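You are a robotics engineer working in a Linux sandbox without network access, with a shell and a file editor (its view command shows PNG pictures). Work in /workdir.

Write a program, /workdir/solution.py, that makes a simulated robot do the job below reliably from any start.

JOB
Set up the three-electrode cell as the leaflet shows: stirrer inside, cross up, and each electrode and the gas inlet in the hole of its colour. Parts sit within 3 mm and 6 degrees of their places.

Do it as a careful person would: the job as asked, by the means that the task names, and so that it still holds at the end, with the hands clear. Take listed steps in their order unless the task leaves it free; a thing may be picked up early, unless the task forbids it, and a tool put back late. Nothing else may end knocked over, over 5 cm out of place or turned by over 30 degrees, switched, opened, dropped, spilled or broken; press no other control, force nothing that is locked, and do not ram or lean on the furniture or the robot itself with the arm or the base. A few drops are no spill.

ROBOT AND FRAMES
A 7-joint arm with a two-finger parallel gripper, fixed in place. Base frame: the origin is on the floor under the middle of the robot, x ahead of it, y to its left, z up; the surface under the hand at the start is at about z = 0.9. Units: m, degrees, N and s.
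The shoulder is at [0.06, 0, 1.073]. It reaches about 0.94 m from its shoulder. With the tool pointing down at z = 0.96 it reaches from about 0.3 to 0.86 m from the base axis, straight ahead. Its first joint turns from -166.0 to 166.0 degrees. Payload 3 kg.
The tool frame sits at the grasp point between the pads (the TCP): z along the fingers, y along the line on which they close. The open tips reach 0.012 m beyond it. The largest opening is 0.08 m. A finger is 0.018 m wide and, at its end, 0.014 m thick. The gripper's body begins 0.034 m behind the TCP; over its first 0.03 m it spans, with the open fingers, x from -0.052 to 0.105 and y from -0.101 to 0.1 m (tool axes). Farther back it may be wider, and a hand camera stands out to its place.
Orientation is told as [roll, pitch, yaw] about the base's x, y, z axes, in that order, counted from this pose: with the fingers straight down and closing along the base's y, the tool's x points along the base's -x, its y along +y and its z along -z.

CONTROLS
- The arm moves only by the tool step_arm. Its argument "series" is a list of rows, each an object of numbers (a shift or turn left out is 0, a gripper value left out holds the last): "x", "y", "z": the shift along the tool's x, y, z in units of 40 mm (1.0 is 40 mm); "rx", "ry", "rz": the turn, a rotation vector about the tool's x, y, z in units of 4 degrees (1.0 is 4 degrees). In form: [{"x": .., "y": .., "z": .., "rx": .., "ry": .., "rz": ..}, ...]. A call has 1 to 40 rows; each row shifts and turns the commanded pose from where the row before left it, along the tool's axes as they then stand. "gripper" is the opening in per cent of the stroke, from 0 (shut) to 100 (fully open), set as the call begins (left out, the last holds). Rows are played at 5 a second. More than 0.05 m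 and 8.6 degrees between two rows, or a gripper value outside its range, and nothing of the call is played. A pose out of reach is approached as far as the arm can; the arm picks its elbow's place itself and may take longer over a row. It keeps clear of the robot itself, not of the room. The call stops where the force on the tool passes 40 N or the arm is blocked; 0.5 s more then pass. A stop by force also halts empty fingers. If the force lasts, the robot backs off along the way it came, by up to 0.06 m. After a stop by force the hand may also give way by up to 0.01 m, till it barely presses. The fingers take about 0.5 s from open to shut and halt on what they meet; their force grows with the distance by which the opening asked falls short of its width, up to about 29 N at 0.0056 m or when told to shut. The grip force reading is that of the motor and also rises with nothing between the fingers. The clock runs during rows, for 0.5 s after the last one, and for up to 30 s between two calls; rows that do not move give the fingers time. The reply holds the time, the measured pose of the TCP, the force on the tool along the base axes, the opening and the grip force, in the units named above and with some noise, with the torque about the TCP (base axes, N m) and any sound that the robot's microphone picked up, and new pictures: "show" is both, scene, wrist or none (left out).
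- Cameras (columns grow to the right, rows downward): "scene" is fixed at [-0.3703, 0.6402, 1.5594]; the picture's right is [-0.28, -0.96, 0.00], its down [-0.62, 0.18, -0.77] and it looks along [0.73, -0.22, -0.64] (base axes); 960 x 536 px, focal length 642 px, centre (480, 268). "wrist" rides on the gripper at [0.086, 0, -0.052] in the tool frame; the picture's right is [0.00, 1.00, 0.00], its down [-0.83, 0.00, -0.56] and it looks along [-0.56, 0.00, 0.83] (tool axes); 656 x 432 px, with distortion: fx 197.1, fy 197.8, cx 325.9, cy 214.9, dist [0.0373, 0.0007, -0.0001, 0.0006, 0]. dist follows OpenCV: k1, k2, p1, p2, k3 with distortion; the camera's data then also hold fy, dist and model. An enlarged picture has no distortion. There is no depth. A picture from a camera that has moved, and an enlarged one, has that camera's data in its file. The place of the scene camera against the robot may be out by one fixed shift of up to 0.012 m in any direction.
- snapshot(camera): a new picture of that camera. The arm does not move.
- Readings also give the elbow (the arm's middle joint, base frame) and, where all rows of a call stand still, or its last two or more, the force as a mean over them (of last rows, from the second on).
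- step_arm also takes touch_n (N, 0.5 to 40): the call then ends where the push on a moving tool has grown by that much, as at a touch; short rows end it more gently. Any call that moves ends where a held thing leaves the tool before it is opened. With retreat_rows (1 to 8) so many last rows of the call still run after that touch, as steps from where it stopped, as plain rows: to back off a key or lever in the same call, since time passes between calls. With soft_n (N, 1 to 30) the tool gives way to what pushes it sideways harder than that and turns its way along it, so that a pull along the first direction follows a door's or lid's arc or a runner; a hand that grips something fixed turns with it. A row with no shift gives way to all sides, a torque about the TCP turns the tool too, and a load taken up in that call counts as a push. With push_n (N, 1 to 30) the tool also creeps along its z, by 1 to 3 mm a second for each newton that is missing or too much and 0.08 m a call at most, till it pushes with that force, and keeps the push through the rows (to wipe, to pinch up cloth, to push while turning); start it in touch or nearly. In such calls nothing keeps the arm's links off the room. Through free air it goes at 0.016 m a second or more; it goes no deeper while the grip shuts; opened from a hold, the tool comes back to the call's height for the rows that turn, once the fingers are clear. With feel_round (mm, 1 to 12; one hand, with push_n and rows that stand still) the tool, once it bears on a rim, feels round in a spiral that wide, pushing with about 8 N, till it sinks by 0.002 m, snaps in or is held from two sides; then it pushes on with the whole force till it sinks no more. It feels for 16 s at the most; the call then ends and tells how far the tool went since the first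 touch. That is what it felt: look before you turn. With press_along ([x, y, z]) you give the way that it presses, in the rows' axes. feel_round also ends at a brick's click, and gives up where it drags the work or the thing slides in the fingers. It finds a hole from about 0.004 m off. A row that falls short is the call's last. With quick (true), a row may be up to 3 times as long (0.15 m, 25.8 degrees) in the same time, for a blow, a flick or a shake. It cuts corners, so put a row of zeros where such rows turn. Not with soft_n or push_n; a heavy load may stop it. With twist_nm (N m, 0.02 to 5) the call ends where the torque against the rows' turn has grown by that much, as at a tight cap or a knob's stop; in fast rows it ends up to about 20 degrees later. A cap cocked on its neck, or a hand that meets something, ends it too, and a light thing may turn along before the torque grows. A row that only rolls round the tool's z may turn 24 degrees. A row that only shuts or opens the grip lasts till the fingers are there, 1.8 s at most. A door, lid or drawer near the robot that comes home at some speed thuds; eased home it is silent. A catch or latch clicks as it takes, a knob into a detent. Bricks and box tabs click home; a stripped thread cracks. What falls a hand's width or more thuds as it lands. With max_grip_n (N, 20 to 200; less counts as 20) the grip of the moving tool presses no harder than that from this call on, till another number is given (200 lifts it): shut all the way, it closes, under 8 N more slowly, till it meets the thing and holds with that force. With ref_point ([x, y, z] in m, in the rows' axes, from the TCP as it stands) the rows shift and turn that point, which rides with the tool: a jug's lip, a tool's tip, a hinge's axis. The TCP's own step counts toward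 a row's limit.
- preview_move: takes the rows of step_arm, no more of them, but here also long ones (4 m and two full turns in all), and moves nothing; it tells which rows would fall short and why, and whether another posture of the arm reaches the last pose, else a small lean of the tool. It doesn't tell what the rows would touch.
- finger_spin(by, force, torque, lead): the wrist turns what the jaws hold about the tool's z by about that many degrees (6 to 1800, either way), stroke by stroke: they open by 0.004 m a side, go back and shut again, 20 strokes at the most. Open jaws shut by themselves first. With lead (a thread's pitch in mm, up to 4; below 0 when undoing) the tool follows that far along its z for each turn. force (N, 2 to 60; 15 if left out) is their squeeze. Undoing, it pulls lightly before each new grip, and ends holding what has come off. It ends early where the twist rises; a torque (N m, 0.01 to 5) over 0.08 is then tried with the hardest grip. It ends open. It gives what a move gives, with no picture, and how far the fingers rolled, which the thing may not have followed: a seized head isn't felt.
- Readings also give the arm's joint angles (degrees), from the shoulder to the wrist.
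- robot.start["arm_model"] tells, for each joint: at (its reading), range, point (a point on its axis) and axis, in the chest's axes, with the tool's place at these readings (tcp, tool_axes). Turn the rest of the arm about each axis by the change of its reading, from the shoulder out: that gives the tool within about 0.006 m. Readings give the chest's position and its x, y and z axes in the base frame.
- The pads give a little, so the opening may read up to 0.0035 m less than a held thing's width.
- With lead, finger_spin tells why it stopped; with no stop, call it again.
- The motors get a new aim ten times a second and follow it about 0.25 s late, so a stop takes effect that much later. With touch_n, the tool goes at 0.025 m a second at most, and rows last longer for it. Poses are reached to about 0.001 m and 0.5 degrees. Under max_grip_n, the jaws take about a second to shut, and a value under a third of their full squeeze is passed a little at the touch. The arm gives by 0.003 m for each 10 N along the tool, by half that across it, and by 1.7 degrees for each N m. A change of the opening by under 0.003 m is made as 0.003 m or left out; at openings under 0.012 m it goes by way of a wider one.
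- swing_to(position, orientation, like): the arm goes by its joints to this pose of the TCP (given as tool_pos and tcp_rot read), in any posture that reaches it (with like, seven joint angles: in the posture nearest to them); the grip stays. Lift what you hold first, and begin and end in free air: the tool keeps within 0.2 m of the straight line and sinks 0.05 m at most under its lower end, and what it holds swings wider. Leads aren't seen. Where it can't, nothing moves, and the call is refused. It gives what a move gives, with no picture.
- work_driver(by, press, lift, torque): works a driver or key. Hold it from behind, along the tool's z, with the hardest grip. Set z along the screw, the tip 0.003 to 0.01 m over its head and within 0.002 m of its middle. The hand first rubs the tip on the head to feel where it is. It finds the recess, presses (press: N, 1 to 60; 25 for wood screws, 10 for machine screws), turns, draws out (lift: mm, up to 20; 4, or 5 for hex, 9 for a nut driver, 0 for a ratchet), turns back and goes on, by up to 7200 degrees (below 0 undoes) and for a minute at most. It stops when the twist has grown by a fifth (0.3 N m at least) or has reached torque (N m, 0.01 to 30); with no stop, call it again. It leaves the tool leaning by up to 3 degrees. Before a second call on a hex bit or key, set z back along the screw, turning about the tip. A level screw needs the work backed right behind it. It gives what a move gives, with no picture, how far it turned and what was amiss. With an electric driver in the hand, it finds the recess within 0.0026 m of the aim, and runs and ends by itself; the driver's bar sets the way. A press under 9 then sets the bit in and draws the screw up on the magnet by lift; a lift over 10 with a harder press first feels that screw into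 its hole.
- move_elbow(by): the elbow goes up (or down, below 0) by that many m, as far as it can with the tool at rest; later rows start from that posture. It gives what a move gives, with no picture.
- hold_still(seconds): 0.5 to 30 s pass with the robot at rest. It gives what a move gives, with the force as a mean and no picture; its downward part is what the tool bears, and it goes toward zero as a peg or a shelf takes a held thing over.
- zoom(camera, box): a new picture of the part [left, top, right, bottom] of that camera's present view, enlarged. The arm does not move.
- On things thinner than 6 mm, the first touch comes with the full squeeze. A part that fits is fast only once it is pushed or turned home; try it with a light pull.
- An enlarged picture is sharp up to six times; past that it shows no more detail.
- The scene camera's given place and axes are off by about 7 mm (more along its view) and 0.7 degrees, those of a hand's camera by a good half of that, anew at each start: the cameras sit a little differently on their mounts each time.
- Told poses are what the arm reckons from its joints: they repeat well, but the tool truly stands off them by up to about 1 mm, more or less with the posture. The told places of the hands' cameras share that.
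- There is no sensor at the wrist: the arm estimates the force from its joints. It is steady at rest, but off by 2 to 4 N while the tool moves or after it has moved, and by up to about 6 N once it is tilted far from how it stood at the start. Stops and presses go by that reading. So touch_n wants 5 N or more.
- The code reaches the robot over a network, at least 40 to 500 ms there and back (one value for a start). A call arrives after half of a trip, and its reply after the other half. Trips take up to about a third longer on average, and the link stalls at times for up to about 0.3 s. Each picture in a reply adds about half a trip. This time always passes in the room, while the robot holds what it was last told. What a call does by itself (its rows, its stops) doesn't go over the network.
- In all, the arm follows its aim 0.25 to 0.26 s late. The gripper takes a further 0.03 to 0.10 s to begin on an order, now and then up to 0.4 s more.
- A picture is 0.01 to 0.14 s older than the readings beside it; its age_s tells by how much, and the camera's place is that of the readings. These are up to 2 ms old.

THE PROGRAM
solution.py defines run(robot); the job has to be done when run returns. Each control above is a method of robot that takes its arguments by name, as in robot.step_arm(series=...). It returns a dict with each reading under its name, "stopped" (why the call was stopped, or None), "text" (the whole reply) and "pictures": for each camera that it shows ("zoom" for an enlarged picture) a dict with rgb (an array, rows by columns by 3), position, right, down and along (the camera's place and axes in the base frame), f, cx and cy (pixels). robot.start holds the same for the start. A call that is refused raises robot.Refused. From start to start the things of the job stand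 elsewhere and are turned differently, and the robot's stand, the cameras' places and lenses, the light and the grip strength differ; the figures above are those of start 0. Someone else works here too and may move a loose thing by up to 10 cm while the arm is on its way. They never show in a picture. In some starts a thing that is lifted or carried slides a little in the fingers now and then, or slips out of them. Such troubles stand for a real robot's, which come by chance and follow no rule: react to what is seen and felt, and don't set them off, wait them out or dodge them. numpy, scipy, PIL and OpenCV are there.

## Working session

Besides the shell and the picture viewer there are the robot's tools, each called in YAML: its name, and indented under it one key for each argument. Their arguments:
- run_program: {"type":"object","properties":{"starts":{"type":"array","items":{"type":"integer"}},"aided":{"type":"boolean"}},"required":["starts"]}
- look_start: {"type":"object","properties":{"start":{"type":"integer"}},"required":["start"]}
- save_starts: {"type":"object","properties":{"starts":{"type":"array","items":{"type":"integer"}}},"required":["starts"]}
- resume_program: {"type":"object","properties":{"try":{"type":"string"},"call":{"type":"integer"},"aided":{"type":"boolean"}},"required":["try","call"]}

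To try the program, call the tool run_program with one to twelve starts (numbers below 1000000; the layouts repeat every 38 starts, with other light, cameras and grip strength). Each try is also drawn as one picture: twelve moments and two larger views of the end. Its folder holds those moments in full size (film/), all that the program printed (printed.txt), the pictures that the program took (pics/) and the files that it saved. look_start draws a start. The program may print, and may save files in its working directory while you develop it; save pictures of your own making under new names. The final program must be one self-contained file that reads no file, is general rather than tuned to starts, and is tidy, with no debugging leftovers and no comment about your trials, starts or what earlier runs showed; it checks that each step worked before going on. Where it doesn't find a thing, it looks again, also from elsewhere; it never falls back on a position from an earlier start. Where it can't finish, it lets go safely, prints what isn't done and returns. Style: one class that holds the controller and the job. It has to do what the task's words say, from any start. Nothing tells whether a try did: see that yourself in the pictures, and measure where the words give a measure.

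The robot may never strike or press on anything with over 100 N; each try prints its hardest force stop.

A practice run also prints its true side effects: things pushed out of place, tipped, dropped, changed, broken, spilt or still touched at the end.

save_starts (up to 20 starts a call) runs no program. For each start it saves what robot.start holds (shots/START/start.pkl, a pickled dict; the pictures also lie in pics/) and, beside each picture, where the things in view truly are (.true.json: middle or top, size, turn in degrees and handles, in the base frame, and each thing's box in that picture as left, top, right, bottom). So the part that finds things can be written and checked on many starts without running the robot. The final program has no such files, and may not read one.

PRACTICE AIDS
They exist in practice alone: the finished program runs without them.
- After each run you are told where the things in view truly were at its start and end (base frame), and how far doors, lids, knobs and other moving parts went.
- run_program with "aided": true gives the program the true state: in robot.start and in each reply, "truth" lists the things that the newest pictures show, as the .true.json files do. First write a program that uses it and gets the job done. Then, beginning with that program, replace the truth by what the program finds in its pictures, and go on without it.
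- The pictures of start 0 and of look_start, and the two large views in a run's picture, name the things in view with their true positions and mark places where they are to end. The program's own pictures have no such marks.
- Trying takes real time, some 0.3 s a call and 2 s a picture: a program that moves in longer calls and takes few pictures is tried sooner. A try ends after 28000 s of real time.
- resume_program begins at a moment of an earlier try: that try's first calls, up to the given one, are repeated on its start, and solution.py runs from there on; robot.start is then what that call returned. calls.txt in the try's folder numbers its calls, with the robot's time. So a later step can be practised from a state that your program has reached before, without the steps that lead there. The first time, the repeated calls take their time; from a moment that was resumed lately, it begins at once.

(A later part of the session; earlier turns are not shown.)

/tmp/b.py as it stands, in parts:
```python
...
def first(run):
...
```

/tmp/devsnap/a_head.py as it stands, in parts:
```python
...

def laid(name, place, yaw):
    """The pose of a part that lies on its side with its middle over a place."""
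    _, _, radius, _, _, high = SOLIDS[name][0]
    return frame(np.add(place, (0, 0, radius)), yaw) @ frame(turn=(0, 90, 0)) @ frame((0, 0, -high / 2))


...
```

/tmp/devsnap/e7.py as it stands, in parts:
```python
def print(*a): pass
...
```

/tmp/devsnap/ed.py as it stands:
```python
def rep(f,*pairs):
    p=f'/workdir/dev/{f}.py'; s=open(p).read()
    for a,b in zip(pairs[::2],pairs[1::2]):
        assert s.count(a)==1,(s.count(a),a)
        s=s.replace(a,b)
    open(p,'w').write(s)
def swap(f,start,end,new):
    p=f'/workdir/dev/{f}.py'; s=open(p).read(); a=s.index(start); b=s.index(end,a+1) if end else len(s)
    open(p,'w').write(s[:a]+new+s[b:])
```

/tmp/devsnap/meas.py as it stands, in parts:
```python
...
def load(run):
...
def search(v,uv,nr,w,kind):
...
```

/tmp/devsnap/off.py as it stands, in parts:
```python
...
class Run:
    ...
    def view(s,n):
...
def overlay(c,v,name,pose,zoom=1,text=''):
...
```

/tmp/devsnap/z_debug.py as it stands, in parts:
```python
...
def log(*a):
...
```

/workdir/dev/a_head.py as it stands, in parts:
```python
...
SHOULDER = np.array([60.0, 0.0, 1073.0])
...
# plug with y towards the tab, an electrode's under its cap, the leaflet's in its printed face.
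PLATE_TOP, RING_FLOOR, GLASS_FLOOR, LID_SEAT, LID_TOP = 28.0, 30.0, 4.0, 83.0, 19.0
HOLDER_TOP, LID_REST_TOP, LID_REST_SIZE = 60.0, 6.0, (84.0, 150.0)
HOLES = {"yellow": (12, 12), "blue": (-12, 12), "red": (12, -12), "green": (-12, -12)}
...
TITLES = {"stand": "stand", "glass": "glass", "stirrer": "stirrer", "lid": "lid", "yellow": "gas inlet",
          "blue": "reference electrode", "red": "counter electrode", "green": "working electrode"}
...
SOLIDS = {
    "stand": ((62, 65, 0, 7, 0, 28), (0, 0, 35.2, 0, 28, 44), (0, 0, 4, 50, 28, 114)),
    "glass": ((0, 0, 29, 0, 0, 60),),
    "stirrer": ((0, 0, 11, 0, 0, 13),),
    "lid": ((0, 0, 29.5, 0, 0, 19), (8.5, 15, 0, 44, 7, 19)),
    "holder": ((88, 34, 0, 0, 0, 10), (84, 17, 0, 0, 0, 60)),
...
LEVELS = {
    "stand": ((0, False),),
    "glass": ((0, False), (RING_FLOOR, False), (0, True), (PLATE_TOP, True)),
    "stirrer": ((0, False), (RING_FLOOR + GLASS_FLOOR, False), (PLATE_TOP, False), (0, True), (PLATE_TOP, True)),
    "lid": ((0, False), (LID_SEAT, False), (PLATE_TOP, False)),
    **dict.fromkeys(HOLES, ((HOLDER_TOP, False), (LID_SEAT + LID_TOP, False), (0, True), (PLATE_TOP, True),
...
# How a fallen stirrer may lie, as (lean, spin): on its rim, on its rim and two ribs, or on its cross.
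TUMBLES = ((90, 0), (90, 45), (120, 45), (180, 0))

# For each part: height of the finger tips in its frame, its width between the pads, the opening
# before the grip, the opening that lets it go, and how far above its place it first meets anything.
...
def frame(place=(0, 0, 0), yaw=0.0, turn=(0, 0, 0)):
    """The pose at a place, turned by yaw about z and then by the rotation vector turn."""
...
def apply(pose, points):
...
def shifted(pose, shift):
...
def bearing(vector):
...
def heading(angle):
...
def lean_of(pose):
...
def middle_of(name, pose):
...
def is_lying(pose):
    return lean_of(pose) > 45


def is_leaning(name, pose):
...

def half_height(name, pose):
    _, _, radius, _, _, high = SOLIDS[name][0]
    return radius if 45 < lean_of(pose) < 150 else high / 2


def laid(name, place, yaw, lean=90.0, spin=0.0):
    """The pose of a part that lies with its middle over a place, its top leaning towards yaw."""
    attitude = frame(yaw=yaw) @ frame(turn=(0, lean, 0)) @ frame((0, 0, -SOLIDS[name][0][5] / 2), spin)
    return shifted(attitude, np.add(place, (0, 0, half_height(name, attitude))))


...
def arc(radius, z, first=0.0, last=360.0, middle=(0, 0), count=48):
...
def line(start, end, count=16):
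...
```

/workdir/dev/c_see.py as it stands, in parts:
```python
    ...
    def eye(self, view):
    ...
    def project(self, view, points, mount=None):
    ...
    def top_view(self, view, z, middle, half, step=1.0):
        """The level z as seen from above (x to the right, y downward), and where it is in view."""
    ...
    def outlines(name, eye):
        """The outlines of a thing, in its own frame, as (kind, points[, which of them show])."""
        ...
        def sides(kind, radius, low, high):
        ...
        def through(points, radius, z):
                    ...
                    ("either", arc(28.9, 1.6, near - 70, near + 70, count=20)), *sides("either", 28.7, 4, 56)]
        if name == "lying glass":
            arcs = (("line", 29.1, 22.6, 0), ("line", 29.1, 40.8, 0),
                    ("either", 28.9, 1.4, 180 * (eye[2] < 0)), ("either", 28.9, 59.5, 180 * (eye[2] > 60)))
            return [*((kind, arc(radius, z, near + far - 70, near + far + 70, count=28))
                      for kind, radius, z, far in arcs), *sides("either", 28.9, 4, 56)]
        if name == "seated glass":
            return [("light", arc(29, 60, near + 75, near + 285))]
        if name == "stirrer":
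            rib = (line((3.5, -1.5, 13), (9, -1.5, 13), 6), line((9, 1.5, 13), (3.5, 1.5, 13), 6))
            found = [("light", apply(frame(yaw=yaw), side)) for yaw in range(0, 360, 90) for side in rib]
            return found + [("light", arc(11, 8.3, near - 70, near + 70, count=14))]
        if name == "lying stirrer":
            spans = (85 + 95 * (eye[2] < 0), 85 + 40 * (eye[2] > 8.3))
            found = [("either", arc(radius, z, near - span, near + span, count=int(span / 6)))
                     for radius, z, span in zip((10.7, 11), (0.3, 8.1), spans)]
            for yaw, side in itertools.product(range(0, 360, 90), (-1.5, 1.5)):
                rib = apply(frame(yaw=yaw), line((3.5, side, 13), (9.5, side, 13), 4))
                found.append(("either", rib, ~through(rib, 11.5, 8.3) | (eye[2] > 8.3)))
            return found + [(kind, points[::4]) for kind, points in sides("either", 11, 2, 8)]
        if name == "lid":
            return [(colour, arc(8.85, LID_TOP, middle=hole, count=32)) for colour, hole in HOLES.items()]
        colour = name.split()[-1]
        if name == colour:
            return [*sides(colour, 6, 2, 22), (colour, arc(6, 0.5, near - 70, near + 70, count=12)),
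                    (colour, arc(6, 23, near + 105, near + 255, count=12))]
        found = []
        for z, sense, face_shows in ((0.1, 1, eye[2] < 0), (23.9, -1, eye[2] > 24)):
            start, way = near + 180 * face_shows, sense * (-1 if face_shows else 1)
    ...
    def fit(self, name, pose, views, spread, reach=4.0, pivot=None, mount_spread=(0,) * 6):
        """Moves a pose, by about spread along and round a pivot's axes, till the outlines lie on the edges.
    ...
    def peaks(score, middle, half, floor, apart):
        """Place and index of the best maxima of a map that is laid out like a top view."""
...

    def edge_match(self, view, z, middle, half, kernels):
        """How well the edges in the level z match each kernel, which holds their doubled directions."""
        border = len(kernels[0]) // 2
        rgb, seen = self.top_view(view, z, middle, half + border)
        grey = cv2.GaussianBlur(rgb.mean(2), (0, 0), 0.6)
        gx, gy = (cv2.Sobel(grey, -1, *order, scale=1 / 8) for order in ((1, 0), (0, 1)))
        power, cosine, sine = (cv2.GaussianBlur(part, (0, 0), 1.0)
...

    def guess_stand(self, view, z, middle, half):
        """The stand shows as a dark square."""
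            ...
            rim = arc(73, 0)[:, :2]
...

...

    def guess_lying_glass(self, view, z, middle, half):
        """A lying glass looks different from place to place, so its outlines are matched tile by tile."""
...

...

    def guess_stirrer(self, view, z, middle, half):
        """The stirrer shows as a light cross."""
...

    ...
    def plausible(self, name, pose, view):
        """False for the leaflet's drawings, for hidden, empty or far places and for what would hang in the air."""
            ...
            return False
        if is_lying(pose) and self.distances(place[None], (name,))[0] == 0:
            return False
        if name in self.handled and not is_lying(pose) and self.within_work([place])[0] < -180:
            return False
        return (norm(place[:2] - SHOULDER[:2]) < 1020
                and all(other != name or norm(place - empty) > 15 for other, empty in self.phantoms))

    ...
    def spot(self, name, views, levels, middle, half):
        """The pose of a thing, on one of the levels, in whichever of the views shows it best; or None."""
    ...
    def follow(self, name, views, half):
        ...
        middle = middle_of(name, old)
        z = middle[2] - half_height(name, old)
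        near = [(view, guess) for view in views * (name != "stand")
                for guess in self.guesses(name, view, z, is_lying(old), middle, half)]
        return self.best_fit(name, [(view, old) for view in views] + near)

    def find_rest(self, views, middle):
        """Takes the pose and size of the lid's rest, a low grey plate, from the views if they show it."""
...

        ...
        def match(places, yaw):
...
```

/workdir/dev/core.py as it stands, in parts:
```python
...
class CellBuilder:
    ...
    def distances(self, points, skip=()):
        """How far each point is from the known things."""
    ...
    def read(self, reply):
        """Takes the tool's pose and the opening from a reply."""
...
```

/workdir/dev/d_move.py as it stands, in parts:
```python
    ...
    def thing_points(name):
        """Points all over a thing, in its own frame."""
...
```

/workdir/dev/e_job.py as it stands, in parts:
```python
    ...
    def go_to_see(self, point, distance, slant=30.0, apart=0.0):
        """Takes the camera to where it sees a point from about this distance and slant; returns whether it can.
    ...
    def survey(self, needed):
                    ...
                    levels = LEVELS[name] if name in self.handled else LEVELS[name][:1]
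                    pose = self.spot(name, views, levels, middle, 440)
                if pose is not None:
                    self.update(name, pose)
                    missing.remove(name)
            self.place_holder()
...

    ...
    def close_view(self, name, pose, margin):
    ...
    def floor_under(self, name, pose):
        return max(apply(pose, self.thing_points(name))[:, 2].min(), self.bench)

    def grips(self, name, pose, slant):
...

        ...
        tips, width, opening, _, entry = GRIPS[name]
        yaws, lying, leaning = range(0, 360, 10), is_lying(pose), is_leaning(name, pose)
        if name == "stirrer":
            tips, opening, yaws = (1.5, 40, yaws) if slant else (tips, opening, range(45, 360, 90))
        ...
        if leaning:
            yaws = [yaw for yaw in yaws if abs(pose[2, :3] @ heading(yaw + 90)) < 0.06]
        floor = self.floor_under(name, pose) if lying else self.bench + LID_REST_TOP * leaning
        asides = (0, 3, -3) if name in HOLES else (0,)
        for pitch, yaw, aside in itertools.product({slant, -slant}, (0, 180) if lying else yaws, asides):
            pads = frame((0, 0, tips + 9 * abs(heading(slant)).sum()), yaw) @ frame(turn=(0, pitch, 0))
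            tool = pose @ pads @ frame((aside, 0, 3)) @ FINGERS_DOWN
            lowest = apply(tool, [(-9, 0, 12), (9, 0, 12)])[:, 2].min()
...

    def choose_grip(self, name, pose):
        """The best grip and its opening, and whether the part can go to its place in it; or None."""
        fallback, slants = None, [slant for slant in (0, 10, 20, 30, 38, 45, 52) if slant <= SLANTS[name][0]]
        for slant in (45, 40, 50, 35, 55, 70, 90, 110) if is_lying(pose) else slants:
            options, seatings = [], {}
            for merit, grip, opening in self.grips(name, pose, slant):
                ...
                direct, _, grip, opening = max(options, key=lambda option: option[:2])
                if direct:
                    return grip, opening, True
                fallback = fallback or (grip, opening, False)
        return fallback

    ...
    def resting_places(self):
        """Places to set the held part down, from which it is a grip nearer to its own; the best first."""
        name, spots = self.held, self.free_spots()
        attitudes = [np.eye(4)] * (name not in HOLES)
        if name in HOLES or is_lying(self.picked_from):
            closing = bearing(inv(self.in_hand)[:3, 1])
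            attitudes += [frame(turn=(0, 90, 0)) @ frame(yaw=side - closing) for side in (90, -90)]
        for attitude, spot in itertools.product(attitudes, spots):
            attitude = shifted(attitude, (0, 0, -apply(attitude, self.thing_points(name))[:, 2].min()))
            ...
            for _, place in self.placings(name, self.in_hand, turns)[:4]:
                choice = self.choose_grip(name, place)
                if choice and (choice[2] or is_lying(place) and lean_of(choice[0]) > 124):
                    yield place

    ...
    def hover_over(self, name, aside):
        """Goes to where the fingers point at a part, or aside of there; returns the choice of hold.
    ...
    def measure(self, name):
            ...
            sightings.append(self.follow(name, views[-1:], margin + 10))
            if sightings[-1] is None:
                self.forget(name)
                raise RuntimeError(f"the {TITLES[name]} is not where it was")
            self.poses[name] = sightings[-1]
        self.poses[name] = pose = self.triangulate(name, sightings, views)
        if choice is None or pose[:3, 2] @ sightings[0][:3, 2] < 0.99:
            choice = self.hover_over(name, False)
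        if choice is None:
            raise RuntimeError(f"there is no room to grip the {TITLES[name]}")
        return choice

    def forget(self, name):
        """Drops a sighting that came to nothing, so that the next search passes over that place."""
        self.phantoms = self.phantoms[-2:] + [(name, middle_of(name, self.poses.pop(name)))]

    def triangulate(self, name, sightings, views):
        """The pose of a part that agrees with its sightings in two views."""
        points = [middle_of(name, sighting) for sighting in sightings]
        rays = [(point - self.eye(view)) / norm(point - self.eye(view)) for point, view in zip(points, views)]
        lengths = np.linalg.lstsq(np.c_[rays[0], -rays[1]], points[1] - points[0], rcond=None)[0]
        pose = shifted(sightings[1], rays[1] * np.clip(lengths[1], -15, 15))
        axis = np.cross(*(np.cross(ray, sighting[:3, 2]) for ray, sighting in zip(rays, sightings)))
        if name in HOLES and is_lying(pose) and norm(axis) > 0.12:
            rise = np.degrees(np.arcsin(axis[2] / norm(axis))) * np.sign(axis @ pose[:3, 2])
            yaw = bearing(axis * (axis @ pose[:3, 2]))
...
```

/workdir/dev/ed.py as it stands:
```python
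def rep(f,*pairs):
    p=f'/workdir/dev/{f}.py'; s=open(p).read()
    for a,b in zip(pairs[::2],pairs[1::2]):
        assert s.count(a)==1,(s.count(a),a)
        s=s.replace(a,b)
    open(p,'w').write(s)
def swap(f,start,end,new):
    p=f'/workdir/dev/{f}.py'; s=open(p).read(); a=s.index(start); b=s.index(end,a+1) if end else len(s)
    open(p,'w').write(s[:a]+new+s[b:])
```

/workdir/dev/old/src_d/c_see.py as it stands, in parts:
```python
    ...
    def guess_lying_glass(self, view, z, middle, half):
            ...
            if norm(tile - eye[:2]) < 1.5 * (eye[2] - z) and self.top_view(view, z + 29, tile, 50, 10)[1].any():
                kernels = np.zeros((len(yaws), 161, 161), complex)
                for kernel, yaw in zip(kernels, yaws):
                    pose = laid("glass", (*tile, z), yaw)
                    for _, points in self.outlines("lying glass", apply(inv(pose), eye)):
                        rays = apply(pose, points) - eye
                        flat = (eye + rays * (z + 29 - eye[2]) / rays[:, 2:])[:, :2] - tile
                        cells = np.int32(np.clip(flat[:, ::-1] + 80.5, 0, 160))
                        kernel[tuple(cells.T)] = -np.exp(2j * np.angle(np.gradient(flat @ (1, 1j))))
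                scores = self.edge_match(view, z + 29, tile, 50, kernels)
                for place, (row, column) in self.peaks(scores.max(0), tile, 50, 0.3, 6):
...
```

View /tmp/m.png

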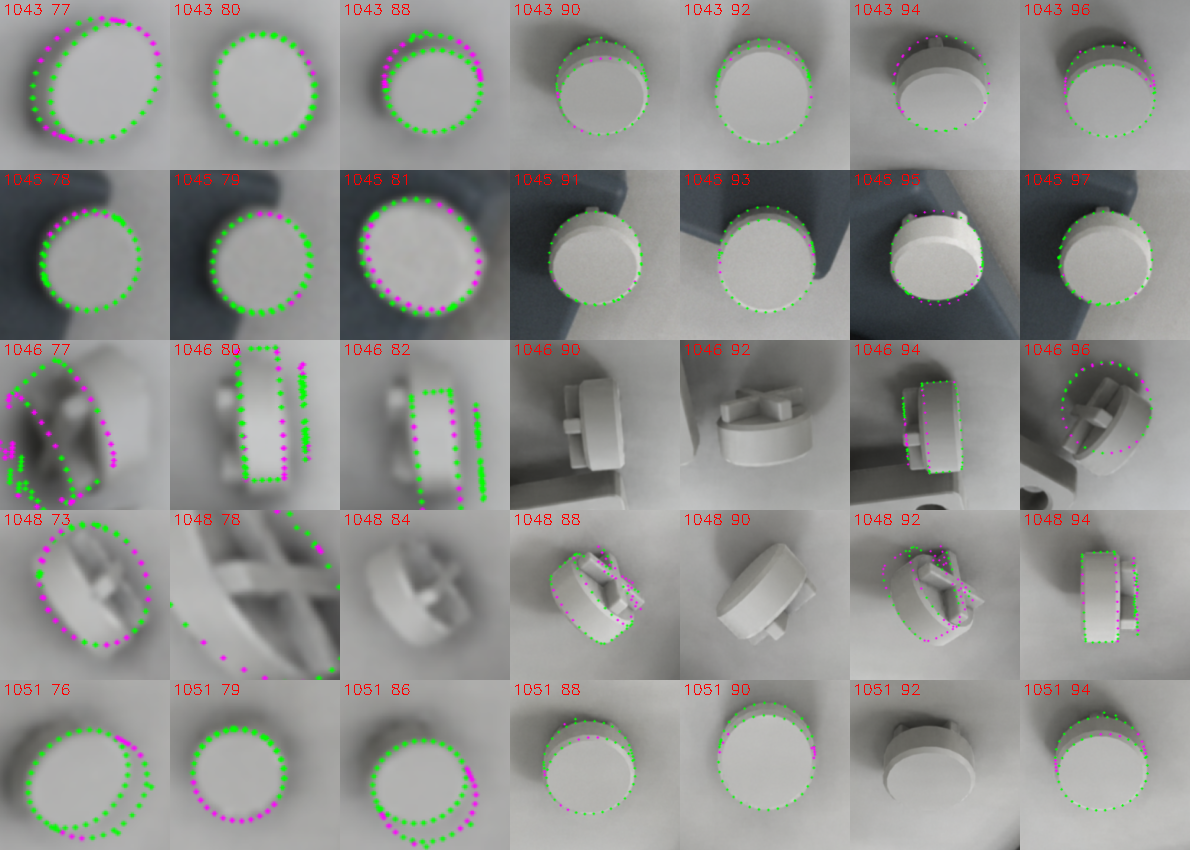

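```bash
cd /workdir/dev && cat > t3.py <<'E'
exec(open('off.py').read())
ims=[]
for r,n,att in (('1048',94,(4,90,20)),('1048',88,(4,90,20)),('1048',90,(4,90,20)),('1046',92,(0,90,0)),('1046',90,(0,90,0)),('1043',94,(0,180,0))):
    R=Run('067_start'+r); c=R.c; v=R.view(n); t=v['truth']['stirrer disc']; P=1000*np.array(t['centre'])
    best=None
    for yaw in (range(0,360,15) if att[1]==90 else (0,)):
      for spin in (0,22,45,67):
        g=laid('stirrer',(*P[:2],c.bench),yaw,att[1],spin)
        f=c.fit('lying stirrer',g,[v],(3,3,1,6,6,6),2)
        if best is None or f[1]>best[1]: best=f
    print(r,n,round(best[1],2),round(lean_of(best[0])),round(bearing(best[0][:3,2])),t['yaw'],(middle_of('stirrer',best[0])-P).round(1))
    u=c.project(v,P); d=norm(c.eye(v)-P); s=v['lens'][0,0]*17/d; zm=200/s
    im=overlay(c,v,'lying stirrer',best[0],zm); ims.append(cv2.getRectSubPix(im,(400,400),tuple((u+.5)*zm)))
cv2.imwrite('/tmp/m.png',np.vstack([np.hstack(ims[:3]),np.hstack(ims[3:])]))
E
python3 t3.py
```

```text
1048 94 0.65 91 -171 -84.0 [-1.2  0.5  0.1]
1048 88 0.73 90 -174 -84.0 [-0.9  0.4 -0.1]
1048 90 0.73 93 -174 -84.0 [-1.1  0.3 -0.2]
1046 92 0.76 90 2 92.0 [0.2 0.1 0.3]
1046 90 0.76 86 -1 92.0 [ 0.2 -0.5  1.1]
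1043 94 0.71 177 37 84.0 [-1.5  1.6 -1.5]
```

View /tmp/m.png

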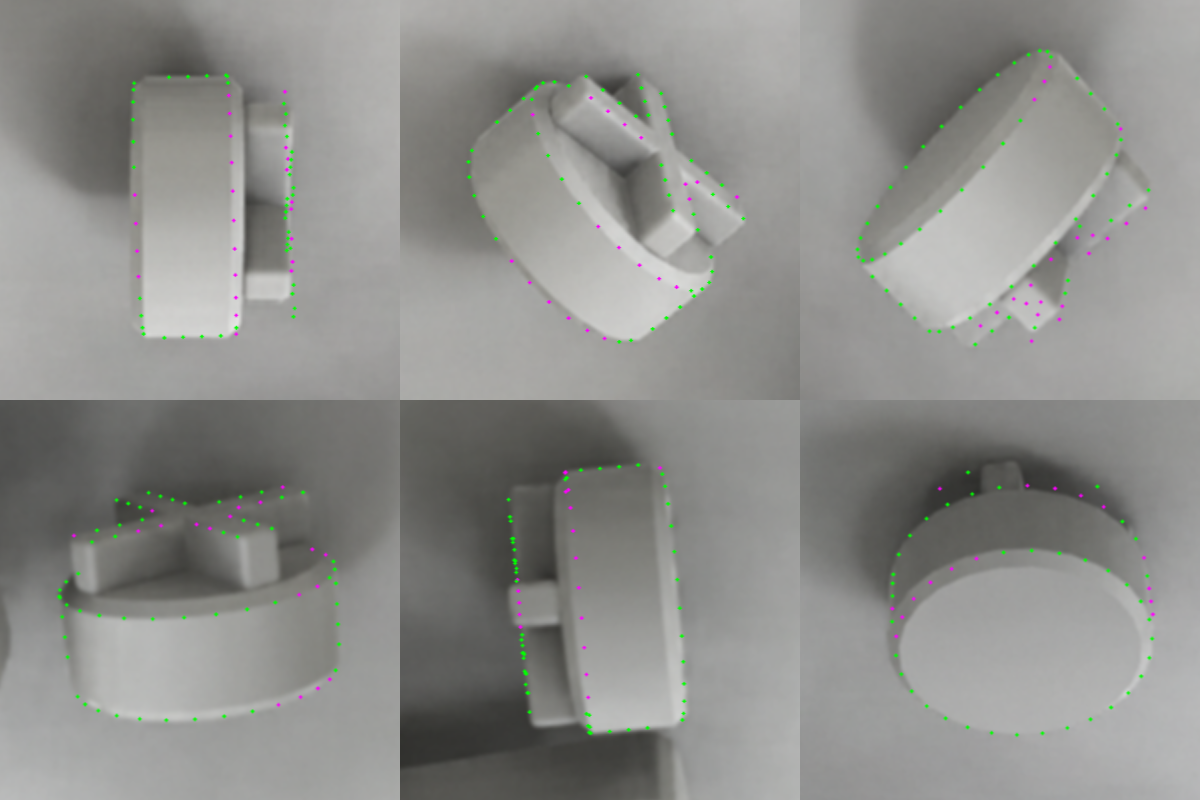

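```bash
cd /workdir/dev && cp old/src_d/c_see.py . && python3 - <<'E'
from ed import *
rep('c_see',
'''        if name == "lid":
            return [(colour''','''        if name == "lying stirrer":
            spans = (85 + 95 * (eye[2] < 0), 85 + 40 * (eye[2] > 9))
            found = [("either", arc(10.6, z, near - span, near + span, count=int(span / 6)))
                     for z, span in zip((0.4, 8.6), spans)]
            for yaw, side in itertools.product(range(0, 360, 90), (-1.5, 1.5)):
                rib = apply(frame(yaw=yaw), line((3.5, side, 13), (9, side, 13), 4))
                found.append(("either", rib, ~through(rib, 11, 8.5) | (eye[2] > 9)))
            return found + [(kind, points[::4]) for kind, points in sides("either", 11, 2, 8)]
        if name == "lid":
            return [(colour''',
'''    def edge_match(self, view, z, middle, half, kernels):
        """How well the edges in the level z match each kernel, which holds their doubled directions."""
        border = len(kernels[0]) // 2
        rgb, seen = self.top_view(view, z, middle, half + border)
        grey = cv2.GaussianBlur(rgb.mean(2), (0, 0), 0.6)
''','''    def edge_match(self, view, z, middle, half, kernels, step=1.0, sharp=False):
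        """How well the edges in the level z, or only the sharp ones, match each kernel of doubled directions."""
        border = len(kernels[0]) // 2
        rgb, seen = self.top_view(view, z, middle, half + border * step, step)
        grey = cv2.GaussianBlur(rgb.mean(2), (0, 0), 0.6)
        if sharp:
            grey -= cv2.GaussianBlur(grey, (0, 0), HP)
''')
swap('c_see','    def guess_lying_glass','    def guess_stirrer','''    def outline_kernels(self, name, poses, eye, middle, border, step=1.0):
        """Kernels that hold the outlines of a lying part in each of the poses, in the level of a middle."""
        kernels = np.zeros((len(poses), 2 * border + 1, 2 * border + 1), complex)
        for kernel, pose in zip(kernels, poses):
            for _, points, *shows in self.outlines("lying " + name, apply(inv(pose), eye)):
                rays = apply(pose, points) - eye
                flat = (eye + rays * (middle[2] - eye[2]) / rays[:, 2:] - middle)[:, :2] / step
                cells = np.int32(np.clip(flat[:, ::-1] + border + 0.5, 0, 2 * border))
                kernel[tuple(cells.T)] = -np.exp(2j * np.angle(np.gradient(flat @ (1, 1j)))) * np.all(shows, 0)
        return kernels

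    def guess_lying_glass(self, view, z, middle, half):
        """A lying glass looks different from place to place, so its outlines are matched tile by tile."""
        eye, yaws, count = self.eye(view), range(0, 180, 10), int(half / 50) + 1
        ticks, found = half * ((2 * np.arange(count) + 1) / count - 1), []
        for tile in middle[:2] + list(itertools.product(ticks, ticks)):
            if norm(tile - eye[:2]) < 1.5 * (eye[2] - z) and self.top_view(view, z + 29, tile, 50, 10)[1].any():
                poses = [laid("glass", (*tile, z), yaw) for yaw in yaws]
                kernels = self.outline_kernels("glass", poses, eye, (*tile, z + 29), 80)
                scores = self.edge_match(view, z + 29, tile, 50, kernels)
                for place, (row, column) in self.peaks(scores.max(0), tile, 50, 0.3, 6):
                    found.append((scores[:, row, column].max(), *place, yaws[scores[:, row, column].argmax()]))
        for (_, x, y, yaw), flip in itertools.product(sorted(found)[-40:], (0, 180)):
            yield laid("glass", (x, y, z), yaw + flip)

    def guess_lying_stirrer(self, view, z, middle, half):
        """A fallen stirrer shows as a roundish patch of edges, round which its outlines are matched."""
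        x, y = np.mgrid[-18:19, -18:19][::-1]
        ring = np.exp(-(np.hypot(x, y) - 11) ** 2 / 18 + 2j * np.arctan2(y, x))
        score = self.edge_match(view, z + 9, middle, half, [ring], sharp=True)[0]
        tiles = [(tile, score[i]) for tile, i in self.peaks(score, middle, half, 0.1, 12)
                 if self.plausible("stirrer", laid("stirrer", (*tile, z), 0), view)]
        self.tiles = tiles
        found = []
        for tile, _ in tiles[:2]:
            poses = [laid("stirrer", (*tile, z), yaw, *tumble) for tumble in TUMBLES
                     for yaw in range(0, 360, 15 if tumble[0] < 180 else 90)]
            kernels = self.outline_kernels("stirrer", poses, self.eye(view), (*tile, z + 9), 50, 0.5)
            for pose, score in zip(poses, self.edge_match(view, z + 9, tile, 10, kernels, 0.5, True)):
                for place, index in itertools.islice(self.peaks(score, tile, 10, 0, 1), 1):
                    found.append((score[index], shifted(pose, (*(place - tile), 0))))
        self.found = sorted(found, key=lambda match: -match[0])
        return [pose for _, pose in self.found[:10]]

''')
rep('c_see','''        if is_lying(pose) and self.distances(place[None], (name,))[0] == 0:
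            return False
''','''        if is_lying(pose) and self.distances(place[None], (name,))[0] == 0:
            return False
        if name == "stirrer" and is_lying(pose) and self.distances(line(place, eye, 80), (name,)).min() < 2:
            return False
''')
rep('a_head','TUMBLES = ((90, 0), (90, 45), (120, 45), (180, 0))','TUMBLES = ((90, 0), (90, 30), (90, 60), (120, 45), (180, 0))\nHP = 2.5')
E
cat > t2.py <<'E'
exec(open('off.py').read())
HP=float(os.environ.get('HP',2.5))
ims=[]
for r in sys.argv[1:]:
    R=Run(r); ns=list(R.meta); c=R.c
    t=R.meta[ns[-1]]['truth']['stirrer disc']; P=1000*np.array(t['centre']); row=[]; z=c.bench+(28 if P[2]>925 else 0)
    k=4 if t['tilt']>20 else 0
    for n in ns[-13-k:-1]:
        v=R.view(n); u=c.project(v,P); d=norm(c.eye(v)-P); s=v['lens'][0,0]*30/d; h,w=v['free'].shape
        if 20<u[0]<w-20 and 20<u[1]<h-20:
            c.feet=[p[:2,3] for p in c.poses.values()]+[P[:2]]; c.handled={'stirrer','glass'}; c.poses.pop('stirrer',None)
            t0=time.time(); over=d>350
            G=c.guess_lying_stirrer(v,z,P+(3,2,0),300 if over else 30); t1=time.time()
            F=[c.fit('lying stirrer',g,[v],(3,3,0.5,5,5,8),2)[:2] for g in G]; F.sort(key=lambda f:-f[1])
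            D=lambda p:f'{lean_of(p):.0f}/{bearing(p[:3,2]):.0f}@{norm(middle_of("stirrer",p)-P):.0f}'
            print(r[-4:],n,int(d),t['tilt'],'ring',' '.join(f'{sc:.2f}@{norm(tl-P[:2]):.0f}' for tl,sc in c.tiles[:3]),'| K',' '.join(f'{sc:.2f} {D(p)}' for sc,p in c.found[:2]),'| F',' '.join(f'{f[1]:.2f} {D(f[0])}' for f in F[:2]))
E
python3 t2.py 067_start10{43,45,46,48,51}
```

```text
1043 77 460 180 ring 0.76@2 0.41@202 0.40@196 | K 0.72 180/0@2 0.72 180/90@2 | F 0.75 127/142@7 0.74 99/45@200
1043 80 427 180 ring 0.86@2 0.23@155 | K 0.87 180/0@3 0.87 180/90@3 | F 1.00 174/40@2 1.00 174/40@2
1043 88 457 180 ring 0.77@1 0.42@249 0.38@299 | K 0.70 180/0@1 0.70 180/90@1 | F 0.73 177/165@1 0.73 177/165@1
1043 90 170 180 ring 0.68@3 0.12@9 0.10@27 | K 0.83 180/0@2 0.83 180/90@2 | F 0.81 177/39@2 0.81 177/39@2
1043 92 150 180 ring 0.73@2 0.13@27 0.11@29 | K 0.87 180/0@2 0.87 180/90@2 | F 0.81 173/-43@1 0.81 173/-43@1
1043 94 150 180 ring 0.57@4 0.23@8 | K 0.74 180/0@2 0.74 180/90@2 | F 0.77 176/-21@2 0.77 176/-21@2
1043 96 170 180 ring 0.53@4 0.21@9 0.12@27 | K 0.74 180/0@2 0.74 180/90@2 | F 0.62 176/-49@2 0.62 176/-49@2
1045 78 414 180 ring 0.69@2 0.26@112 0.19@27 | K 0.74 180/0@3 0.74 180/90@3 | F 0.75 174/87@3 0.75 174/87@3
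1045 79 414 180 ring 0.66@3 0.31@90 0.25@193 | K 0.68 180/0@3 0.68 180/90@3 | F 0.83 174/107@3 0.83 174/107@3
1045 81 433 180 ring 0.89@1 0.29@108 0.26@91 | K 0.80 180/0@2 0.80 180/90@2 | F 0.67 132/12@2 0.67 133/6@2
1045 82 433 180 ring 0.90@1 0.28@225 | K 0.80 180/0@2 0.80 180/90@2 | F 0.65 124/7@3 0.63 133/13@3
1045 87 435 180 ring 0.70@1 0.34@142 0.32@89 | K 0.66 180/0@2 0.66 180/90@2 | F 0.87 175/74@3 0.87 175/74@3
1045 89 435 180 ring 0.70@1 0.23@90 0.21@28 | K 0.64 180/0@2 0.64 180/90@2 | F 0.87 176/74@2 0.87 176/74@2
1045 91 169 180 ring 0.74@2 0.18@28 0.12@22 | K 0.85 180/0@3 0.85 180/90@3 | F 0.75 125/66@2 0.71 127/75@3
1045 93 150 180 ring 0.64@3 0.18@27 0.15@25 | K 0.82 180/0@3 0.82 180/90@3 | F 0.64 116/150@4 0.63 119/133@4
1045 95 149 180 ring 0.82@4 0.20@8 0.11@33 | K 0.92 120/0@3 0.91 120/15@3 | F 0.64 176/81@2 0.64 176/81@2
1045 97 170 180 ring 0.73@3 0.18@28 0.12@25 | K 0.84 180/0@3 0.84 180/90@3 | F 0.76 124/92@3 0.74 175/4@2
1046 77 456 90 ring 0.43@3 0.32@144 0.27@137 | K 0.47 90/15@2 0.45 90/0@1 | F 0.73 113/-3@5 0.70 90/4@1
1046 80 420 90 ring 0.38@1 0.27@20 0.23@82 | K 0.51 90/105@18 0.50 90/105@18 | F 0.75 92/97@18 0.74 90/-180@2
1046 82 420 90 ring 0.40@1 0.33@281 0.33@282 | K 0.63 90/-120@286 0.63 90/-120@286 | F 0.70 90/-178@2 0.70 118/-10@276
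1046 88 440 90 ring 0.46@286 0.43@254 0.37@3 | K 0.54 120/165@282 0.51 120/135@255 | F 0.68 131/-11@281 0.54 127/147@254
1046 90 169 90 ring 0.25@20 0.18@35 0.18@23 | K 0.36 90/180@10 0.36 90/180@10 | F 0.57 118/89@18 0.51 94/180@10
1046 92 150 90 ring 0.32@2 0.25@21 0.19@10 | K 0.58 90/0@2 0.58 90/0@1 | F 0.61 91/5@1 0.57 129/4@1
1046 94 149 90 ring 0.26@20 0.21@10 0.14@37 | K 0.78 90/0@1 0.73 90/0@2 | F 0.78 85/-1@1 0.78 85/-1@1
1046 96 170 90 ring 0.25@5 0.24@21 0.18@21 | K 0.57 90/0@1 0.56 90/15@2 | F 0.62 90/6@1 0.54 95/5@1
1048 73 431 90 ring 0.47@1 0.21@254 | K 0.50 90/0@1 0.47 90/180@2 | F 0.74 94/-174@2 0.72 93/-174@2
1048 78 519 90 ring 0.38@1 0.27@246 0.23@290 | K 0.60 90/-165@1 0.55 90/180@3 | F 0.74 92/-168@1 0.67 86/9@4
1048 84 458 90 ring 0.44@2 0.26@247 | K 0.48 90/-165@1 0.48 90/-30@244 | F 0.80 94/-172@1 0.76 92/11@3
1048 88 169 90 ring 0.38@1 0.11@25 0.10@20 | K 0.69 90/180@1 0.63 90/-165@1 | F 0.78 93/-173@1 0.77 93/-174@1
1048 90 150 90 ring 0.21@3 0.19@17 0.11@23 | K 0.50 90/15@2 0.49 90/-165@1 | F 0.65 93/-175@1 0.57 99/3@1
1048 92 150 90 ring 0.24@7 0.16@21 0.13@23 | K 0.68 90/180@1 0.67 90/-165@1 | F 0.69 94/-174@1 0.63 87/10@3
1048 94 170 90 ring 0.18@11 0.18@3 0.12@20 | K 0.65 90/-165@2 0.64 90/-165@2 | F 0.74 91/-173@1 0.74 91/-173@1
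1051 76 499 180 ring 0.73@3 0.28@122 0.25@77 | K 0.61 180/0@4 0.61 180/90@4 | F 0.79 119/112@5 0.74 117/106@6
1051 79 460 180 ring 0.75@3 0.26@80 | K 0.65 180/0@4 0.65 180/90@4 | F 0.65 177/49@3 0.65 177/49@3
1051 86 513 180 ring 0.69@4 0.36@304 0.34@222 | K 0.59 120/120@309 0.56 120/135@310 | F 0.69 116/75@7 0.61 178/158@2
1051 88 169 180 ring 0.65@1 0.14@24 0.12@25 | K 0.75 180/0@1 0.75 180/90@1 | F 0.87 174/-20@2 0.87 174/-20@2
1051 90 150 180 ring 0.78@1 0.13@24 0.13@23 | K 0.89 180/0@1 0.89 180/90@1 | F 0.79 173/-42@3 0.79 173/-42@3
1051 92 150 180 ring 0.44@3 0.20@10 0.16@23 | K 0.58 180/0@1 0.58 180/90@1 | F 0.71 175/-21@2 0.71 175/-21@2
1051 94 169 180 ring 0.60@1 0.17@11 0.14@25 | K 0.76 180/0@1 0.76 180/90@1 | F 0.72 174/12@2 0.72 174/12@2
```

```bash
cd /workdir && python3 - <<'E'
import glob,re,pickle,numpy as np
n=0; seen=set()
for f in sorted(glob.glob('runs/*/log.txt')):
    L=open(f).read().split('\n'); 
    if not any('===== stirrer' in l for l in L): continue
    st=f.split('/')[1].split('start')[1]
    if st not in seen: n+=1
    new=st not in seen; seen.add(st)
    for i,l in enumerate(L):
        if 'stirrer slipped' in l and 'PRINT' in l:
            prev=[x for x in L[:i] if x.startswith('  #')][-1]
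            m=re.search(r'\[\s*([-\d.]+)\s+([-\d.]+)\s+([-\d.]+)\s*\]',prev); p=np.array([float(x) for x in m.groups()])
            try:
                V=pickle.load(open(f[:-7]+'views.pkl','rb')); V=V[0] if isinstance(V,tuple) else V
                k=int(prev.split()[0][1:]); nx=[v for v in V if v['n']>k][:4][-1]; s=nx['poses']['stand'][:2,3]; t=nx['truth'].get('stirrer disc',{})
                print(f.split('/')[1],'new' if new else '','from stand',round(np.linalg.norm(p[:2]-s)),'z',p[2],'->',round(np.linalg.norm(1000*np.array(t['centre'][:2])-s)) if t else '',t.get('centre',[0,0,0])[2],t.get('tilt'))
            except Exception as e: print(f,p,e)
print(n)
E
grep -l "stirrer slipped" runs/0{33,37,43,64,65}_*/printed.txt
```

```text
031_start43 new from stand 246 z 941.3 -> 248 0.907 0
036_start24 new from stand 235 z 946.0 -> 234 0.907 0
036_start68 new from stand 186 z 938.4 -> 187 0.907 0
038_start60 new from stand 173 z 945.0 -> 155 0.907 0
053_start229  from stand 143 z 1009.6 -> 150 0.91 120
054_start47  from stand 198 z 936.6 -> 193 0.907 0
060_start1006 new from stand 267 z 952.1 -> 329 0.907 180
060_start1010 new from stand 232 z 945.1 -> 219 0.907 0
062_start1015 new from stand 170 z 943.0 -> 163 0.907 0
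063_start1028 new from stand 243 z 980.9 -> 240 0.907 0
067_start1050 new from stand 161 z 1010.1 -> 247 0.907 0
135
runs/065_start611/printed.txt
```

```bash
cd /workdir/dev && cp old/src_d/*.py . && sed -i 's/RING_FLOOR/PLATE_TOP/g' a_head.py b_init.py d_move.py c_see.py e_job.py && python3 - <<'E'
from ed import *
rep('a_head',
'PLATE_TOP, PLATE_TOP, GLASS_FLOOR, LID_SEAT, LID_TOP = 28.0, 30.0, 4.0, 83.0, 19.0','PLATE_TOP, GLASS_FLOOR, LID_SEAT, LID_TOP = 30.0, 4.0, 83.0, 19.0',
'''    return lean_of(pose) > 45
''','''    return 45 < lean_of(pose) < 150
''',
'''def half_height(''','''def is_tumbled(name, pose):
    return name == "stirrer" and lean_of(pose) > 45


def half_height(''',
'''def laid(name, place, yaw):
    """The pose of a part that lies on its side with its middle over a place."""
    _, _, radius, _, _, high = SOLIDS[name][0]
    return frame(np.add(place, (0, 0, radius)), yaw) @ frame(turn=(0, 90, 0)) @ frame((0, 0, -high / 2))
''','''def laid(name, place, yaw, lean=90.0, spin=0.0):
    """The pose of a part that lies with its middle over a place and its top leaning towards yaw."""
    attitude = frame(yaw=yaw) @ frame(turn=(0, lean, 0)) @ frame((0, 0, -SOLIDS[name][0][5] / 2), spin)
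    return shifted(attitude, np.add(place, (0, 0, half_height(name, attitude))))
''',
'''# For each part: height of the finger tips''','''# How a fallen stirrer may lie, as (lean, spin): cross up, on its rim, on its rim and two ribs, or cross down.
TUMBLES = ((0, 0), (90, 0), (90, 30), (90, 60), (120, 45), (180, 0))

# For each part: height of the finger tips''')
rep('c_see',
'''        if name == "lid":
            return [(colour''','''        if name == "lying stirrer":
            spans = (85 + 95 * (eye[2] < 0), 85 + 40 * (eye[2] > 9))
            found = [("either", arc(10.6, z, near - span, near + span, count=int(span / 6)))
                     for z, span in zip((0.4, 8.6), spans)]
            for yaw, side in itertools.product(range(0, 360, 90), (-1.5, 1.5)):
                rib = apply(frame(yaw=yaw), line((3.5, side, 13), (9, side, 13), 4))
                found.append(("either", rib, ~through(rib, 11, 8.5) | (eye[2] > 9)))
            return found + [(kind, points[::4]) for kind, points in sides("either", 11, 2, 8)]
        if name == "lid":
            return [(colour''',
'''    def edge_match(self, view, z, middle, half, kernels):
        """How well the edges in the level z match each kernel, which holds their doubled directions."""
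        border = len(kernels[0]) // 2
        rgb, seen = self.top_view(view, z, middle, half + border)
        grey = cv2.GaussianBlur(rgb.mean(2), (0, 0), 0.6)
''','''    def edge_match(self, view, z, middle, half, kernels, step=1.0, sharp=False):
        """How well the edges in the level z, or only the sharp ones, match each kernel of doubled directions."""
        border = len(kernels[0]) // 2
        rgb, seen = self.top_view(view, z, middle, half + border * step, step)
        grey = cv2.GaussianBlur(rgb.mean(2), (0, 0), 0.6)
        if sharp:
            grey -= cv2.GaussianBlur(grey, (0, 0), 2.5)
''',
'''    def guess_stand(self''','''    def outline_kernels(self, name, poses, eye, middle, border, step=1.0):
        """For each pose of a lying part, the kernel of its outlines as they fall on the level of a middle."""
        kernels = np.zeros((len(poses), 2 * border + 1, 2 * border + 1), complex)
        for kernel, pose in zip(kernels, poses):
            for _, points, *shows in self.outlines("lying " + name, apply(inv(pose), eye)):
                rays = apply(pose, points) - eye
                flat = (eye + rays * (middle[2] - eye[2]) / rays[:, 2:] - middle)[:, :2] / step
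                cells = np.int32(np.clip(flat[:, ::-1] + border + 0.5, 0, 2 * border))
                kernel[tuple(cells.T)] = -np.exp(2j * np.angle(np.gradient(flat @ (1, 1j)))) * np.all(shows, 0)
        return kernels

    def guess_stand(self''',
'''                kernels = np.zeros((len(yaws), 161, 161), complex)
                for kernel, yaw in zip(kernels, yaws):
                    pose = laid("glass", (*tile, z), yaw)
                    for _, points in self.outlines("lying glass", apply(inv(pose), eye)):
                        rays = apply(pose, points) - eye
                        flat = (eye + rays * (z + 29 - eye[2]) / rays[:, 2:])[:, :2] - tile
                        cells = np.int32(np.clip(flat[:, ::-1] + 80.5, 0, 160))
                        kernel[tuple(cells.T)] = -np.exp(2j * np.angle(np.gradient(flat @ (1, 1j))))
''','''                poses = [laid("glass", (*tile, z), yaw) for yaw in yaws]
                kernels = self.outline_kernels("glass", poses, eye, (*tile, z + 29), 80)
''',
'''        z = middle[2] - half_height(name, old)
''','''        z = middle[2] - half_height(name, old)
        if is_tumbled(name, old):
            old = frame((*middle[:2], z))
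''',
'''    def find_rest(self''','''    def spot_round_patch(self, views, middle, half):
        """A stand-in pose for a stirrer that may have tumbled: at the roundest free patch of edges; or None."""
        x, y = np.mgrid[-18:19, -18:19][::-1]
        ring = np.exp(-(np.hypot(x, y) - 11) ** 2 / 18 + 2j * np.arctan2(y, x))
        best, best_score = None, 0.3
        for view, z in itertools.product(views, (self.bench, self.bench + PLATE_TOP)):
            score = self.edge_match(view, z + 9, middle, half, [ring], sharp=True)[0]
            for place, index in self.peaks(score, middle, half, best_score, 12):
                pose, sight = frame((*place, z)), line((*place, z + 9), self.eye(view), 80)
                if self.plausible("stirrer", pose, view) and self.distances(sight, ("stirrer",)).min() > 2:
                    best, best_score = pose, score[index]
                    break
        return best

    def match_tumbled(self, views, place):
        """The pose near a place in which a fallen stirrer's outlines match all the views best, or None."""
        best, best_score = None, 0.42
        for height in (0, LID_REST_TOP, PLATE_TOP):
            foot = np.array([*place[:2], self.bench + height])
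            poses = [laid("stirrer", foot, yaw, *tumble) for tumble in TUMBLES for yaw in range(0, 360, 15)]
            middle, scores = foot + (0, 0, 9), 0.0
            for view in views:
                kernels = self.outline_kernels("stirrer", poses, self.eye(view), middle, 44, 0.5)
                scores = scores + self.edge_match(view, middle[2], middle, 20, kernels, 0.5, True) / len(views)
            index, row, column = np.unravel_index(scores.argmax(), scores.shape)
            self.dbg = scores, poses
            if scores.max() > best_score:
                best, best_score = shifted(poses[index], (column / 2 - 20, row / 2 - 20, 0)), scores.max()
                self.dbg_best = scores, poses
        return None if best is None else self.fit("lying stirrer", best, views, (2, 2, 1, 0, 0, 6), 1.5)[0]

    def find_rest(self''',
'''                    pose = self.spot(name, views, levels, middle, 440)
''','''                    pose = self.spot(name, views, levels, middle, 440)
                if pose is None and name == "stirrer" and name in self.handled:
                    pose = self.spot_round_patch(views, middle, 440)
''')
rep('e_job',
'''        yaws, lying, leaning = range(0, 360, 10), is_lying(pose), is_leaning(name, pose)
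''','''        lying, leaning, tumbled = is_lying(pose), is_leaning(name, pose), is_tumbled(name, pose)
        yaws = (0, 180) if lying else range(0, 360, 10)
''',
'''            yaws = [yaw for yaw in yaws if abs(pose[2, :3] @ heading(yaw + 90)) < 0.06]
        floor = self.floor_under(name, pose) if lying else self.bench + LID_REST_TOP * leaning
''','''            yaws = [yaw for yaw in range(0, 360, 5) if abs(pose[2, :3] @ heading(yaw + 90)) < 0.06]
        floor = self.floor_under(name, pose) if lying or tumbled else self.bench + LID_REST_TOP * leaning
        height = 4.5 if tumbled else tips + 9 * abs(heading(slant)).sum()
''',
'''itertools.product({slant, -slant}, (0, 180) if lying else yaws, asides):
            pads = frame((0, 0, tips + 9 * abs(heading(slant)).sum()), yaw) @ frame(turn=(0, pitch, 0))
''','''itertools.product({slant, -slant}, yaws, asides):
            pads = frame((0, 0, height), yaw) @ frame(turn=(0, pitch, 0))
''',
'''        return max(apply(pose, self.thing_points(name))[:, 2].min(), self.bench)
''','''        if name == "stirrer":
            return middle_of(name, pose)[2] - half_height(name, pose)
        return max(apply(pose, self.thing_points(name))[:, 2].min(), self.bench)
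''',
'''        for slant in (45, 40, 50, 35, 55, 70, 90, 110) if is_lying(pose) else slants:
''','''        if is_tumbled(name, pose):
            slants = range(int(lean_of(pose) + 0.5) - 45, int(lean_of(pose)) + 30, 5)
        elif is_lying(pose):
            slants = (45, 40, 50, 35, 55, 70, 90, 110)
        for slant in slants:
''',
'''                if direct:
                    return grip, opening, True
''','''                if direct or name == "stirrer":
                    return grip, opening, direct
''',
'''        """Places to set the held part down, from which it is a grip nearer to its own; the best first."""
''','''        """Places to set the held part down, from which it is a grip nearer to its own; the best first.

        The stirrer falls back onto its foot from a lean of up to 50 degrees.
        """
''',
'''        if name in HOLES or is_lying(self.picked_from):
            closing = bearing(inv(self.in_hand)[:3, 1])
            attitudes += [frame(turn=(0, 90, 0)) @ frame(yaw=side - closing) for side in (90, -90)]
''','''        if name in HOLES or lean_of(self.picked_from) > 45:
            closing = bearing(inv(self.in_hand)[:3, 1])
            attitudes += [frame(turn=(0, lean, 0)) @ frame(yaw=side - closing) for lean in
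                          ((25, 40, 50, 90, 120) if name == "stirrer" else (90,)) for side in (90, -90)]
''',
'''                choice = self.choose_grip(name, place)
                if choice and (choice[2] or is_lying(place) and lean_of(choice[0]) > 124):
''','''                choice = self.choose_grip(name, place if lean_of(place) > 60 else frame(spot, bearing(place[:3, 0])))
                if choice and (choice[2] or is_lying(place) and lean_of(choice[0]) + lean_of(place) > 214):
''',
'''            if sightings[-1] is None:
                self.forget(name)
                raise RuntimeError(f"the {TITLES[name]} is not where it was")
            self.poses[name] = sightings[-1]
        self.poses[name] = pose = self.triangulate(name, sightings, views)
        if choice is None or pose[:3, 2] @ sightings[0][:3, 2] < 0.99:
            choice = self.hover_over(name, False)
        if choice is None:
            raise RuntimeError(f"there is no room to grip the {TITLES[name]}")
        return choice
''','''            if sightings[-1] is None:
                self.poses[name], choice = self.measure_tumbled(name), None
                break
            self.poses[name] = sightings[-1]
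        else:
            self.poses[name] = self.triangulate(name, sightings, views)
        if choice is None or self.poses[name][:3, 2] @ sightings[0][:3, 2] < 0.99:
            choice = self.hover_over(name, False)
        if choice is None:
            raise RuntimeError(f"there is no room to grip the {TITLES[name]}")
        return choice

    def measure_tumbled(self, name):
        """The pose of a part that does not show as it should, if it is the stirrer and has tumbled there."""
        old, views = self.poses[name], []
        for slant in (30, 15, 40) if name == "stirrer" and name in self.handled else ():
            if self.go_to_see(middle_of(name, old), 160, slant, apart=70):
                views.append(self.close_view(name, old, 25))
        pose = self.match_tumbled(views, old[:3, 3]) if len(views) > 1 else None
        if pose is None:
            self.forget(name)
            raise RuntimeError(f"the {TITLES[name]} is not where it was")
        return pose
''')
E
grep -n "PLATE_TOP" a_head.py c_see.py e_job.py d_move.py | cut -c1-170
cat > t2.py <<'E'
exec(open('off.py').read())
for r in sys.argv[1:]:
    R=Run(r); ns=list(R.meta); c=R.c
    t=R.meta[ns[-1]]['truth']['stirrer disc']; P=1000*np.array(t['centre'])
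    k=4 if t['tilt']>20 else 0
    D=lambda p:'None' if p is None else f'{lean_of(p):.0f}/{bearing(p[:3,2]):.0f}@{(middle_of("stirrer",p)-P).round()}'
    O=ns[-13-k:-1-k]; out=[]
    for i in range(0,12,4):
        V=[R.view(n) for n in O[i:i+4]]
        c.feet=[p[:2,3] for nm,p in R.view(ns[16])['meta']['poses'].items()]; R.view(O[i]); c.handled={'stirrer','glass'}; c.poses.pop('stirrer',None)
        mid=SHOULDER+640*heading(bearing(c.eye(V[0])-SHOULDER)); t0=time.time()
        a=c.spot('stirrer',V,LEVELS['stirrer'],mid,440); t1=time.time(); b=c.spot_round_patch(V,mid,440)
        out.append(f'{D(a)} | {D(b)} {time.time()-t1:.1f}s')
    print(r[-4:],t['tilt'],t['yaw'],' ;; '.join(out))
    if k:
        V=[R.view(n) for n in ns[-5:-1]]
        for sel in ((0,1,2),(1,2,3),(0,1),(2,3)):
            t0=time.time(); p=c.match_tumbled([V[i] for i in sel],P+(4,-5,0)); 
            if p is not None:
                sc,ps=c.dbg_best; m=sc.max((1,2)); alt=max((m[i],i) for i in range(len(m)) if ps[i][:3,2]@p[:3,2]<0.7)
                print('    ',sel,D(p),f'{m.max():.2f} alt {alt[0]:.2f} {lean_of(ps[alt[1]]):.0f}/{bearing(ps[alt[1]][:3,2]):.0f} other level {c.dbg[0].max():.2f} {time.time()-t0:.1f}s')
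            else: print('    ',sel,None)
E
python3 t2.py 067_start10{40,41,42,43,44,45,46,47,48,49,50,51}
```

```text
a_head.py:22:PLATE_TOP, GLASS_FLOOR, LID_SEAT, LID_TOP = 30.0, 4.0, 83.0, 19.0
a_head.py:68:    "glass": ((0, False), (PLATE_TOP, False), (0, True), (PLATE_TOP, True)),
a_head.py:69:    "stirrer": ((0, False), (PLATE_TOP + GLASS_FLOOR, False), (PLATE_TOP, False)),
a_head.py:70:    "lid": ((0, False), (LID_SEAT, False), (PLATE_TOP, False)),
a_head.py:71:    **dict.fromkeys(HOLES, ((HOLDER_TOP, False), (LID_SEAT + LID_TOP, False), (0, True), (PLATE_TOP, True),
c_see.py:75:            floor, lip = arc(29.3, PLATE_TOP), arc(29.2, 41.7)
c_see.py:77:                     ("light", lip, through(lip, 28.5, PLATE_TOP))]
c_see.py:226:        rgb, seen = self.top_view(view, z + PLATE_TOP, middle, half + 100, 2.0)
e_job.py:66:        for tool in self.vantages(apply(stand, (0, 0, PLATE_TOP))):
e_job.py:145:        height = {"glass": 0, "stirrer": GLASS_FLOOR, "lid": LID_SEAT - PLATE_TOP}[name]
e_job.py:146:        return self.poses["stand"] @ frame((0, 0, PLATE_TOP + height))Traceback (most recent call last):
  File "<stdin>", line 25, in <module>
  File "/workdir/dev/ed.py", line 4, in rep
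    assert s.count(a)==1,(s.count(a),a)
           ^^^^^^^^^^^^^
AssertionError: (0, '                    pose = self.spot(name, views, levels, middle, 440)\n')
Traceback (most recent call last):
  File "/workdir/dev/t2.py", line 12, in <module>
    a=c.spot('stirrer',V,LEVELS['stirrer'],mid,440); t1=time.time(); b=c.spot_round_patch(V,mid,440)
                                                                       ^^^^^^^^^^^^^^^^^^
AttributeError: 'CellBuilder' object has no attribute 'spot_round_patch'
```

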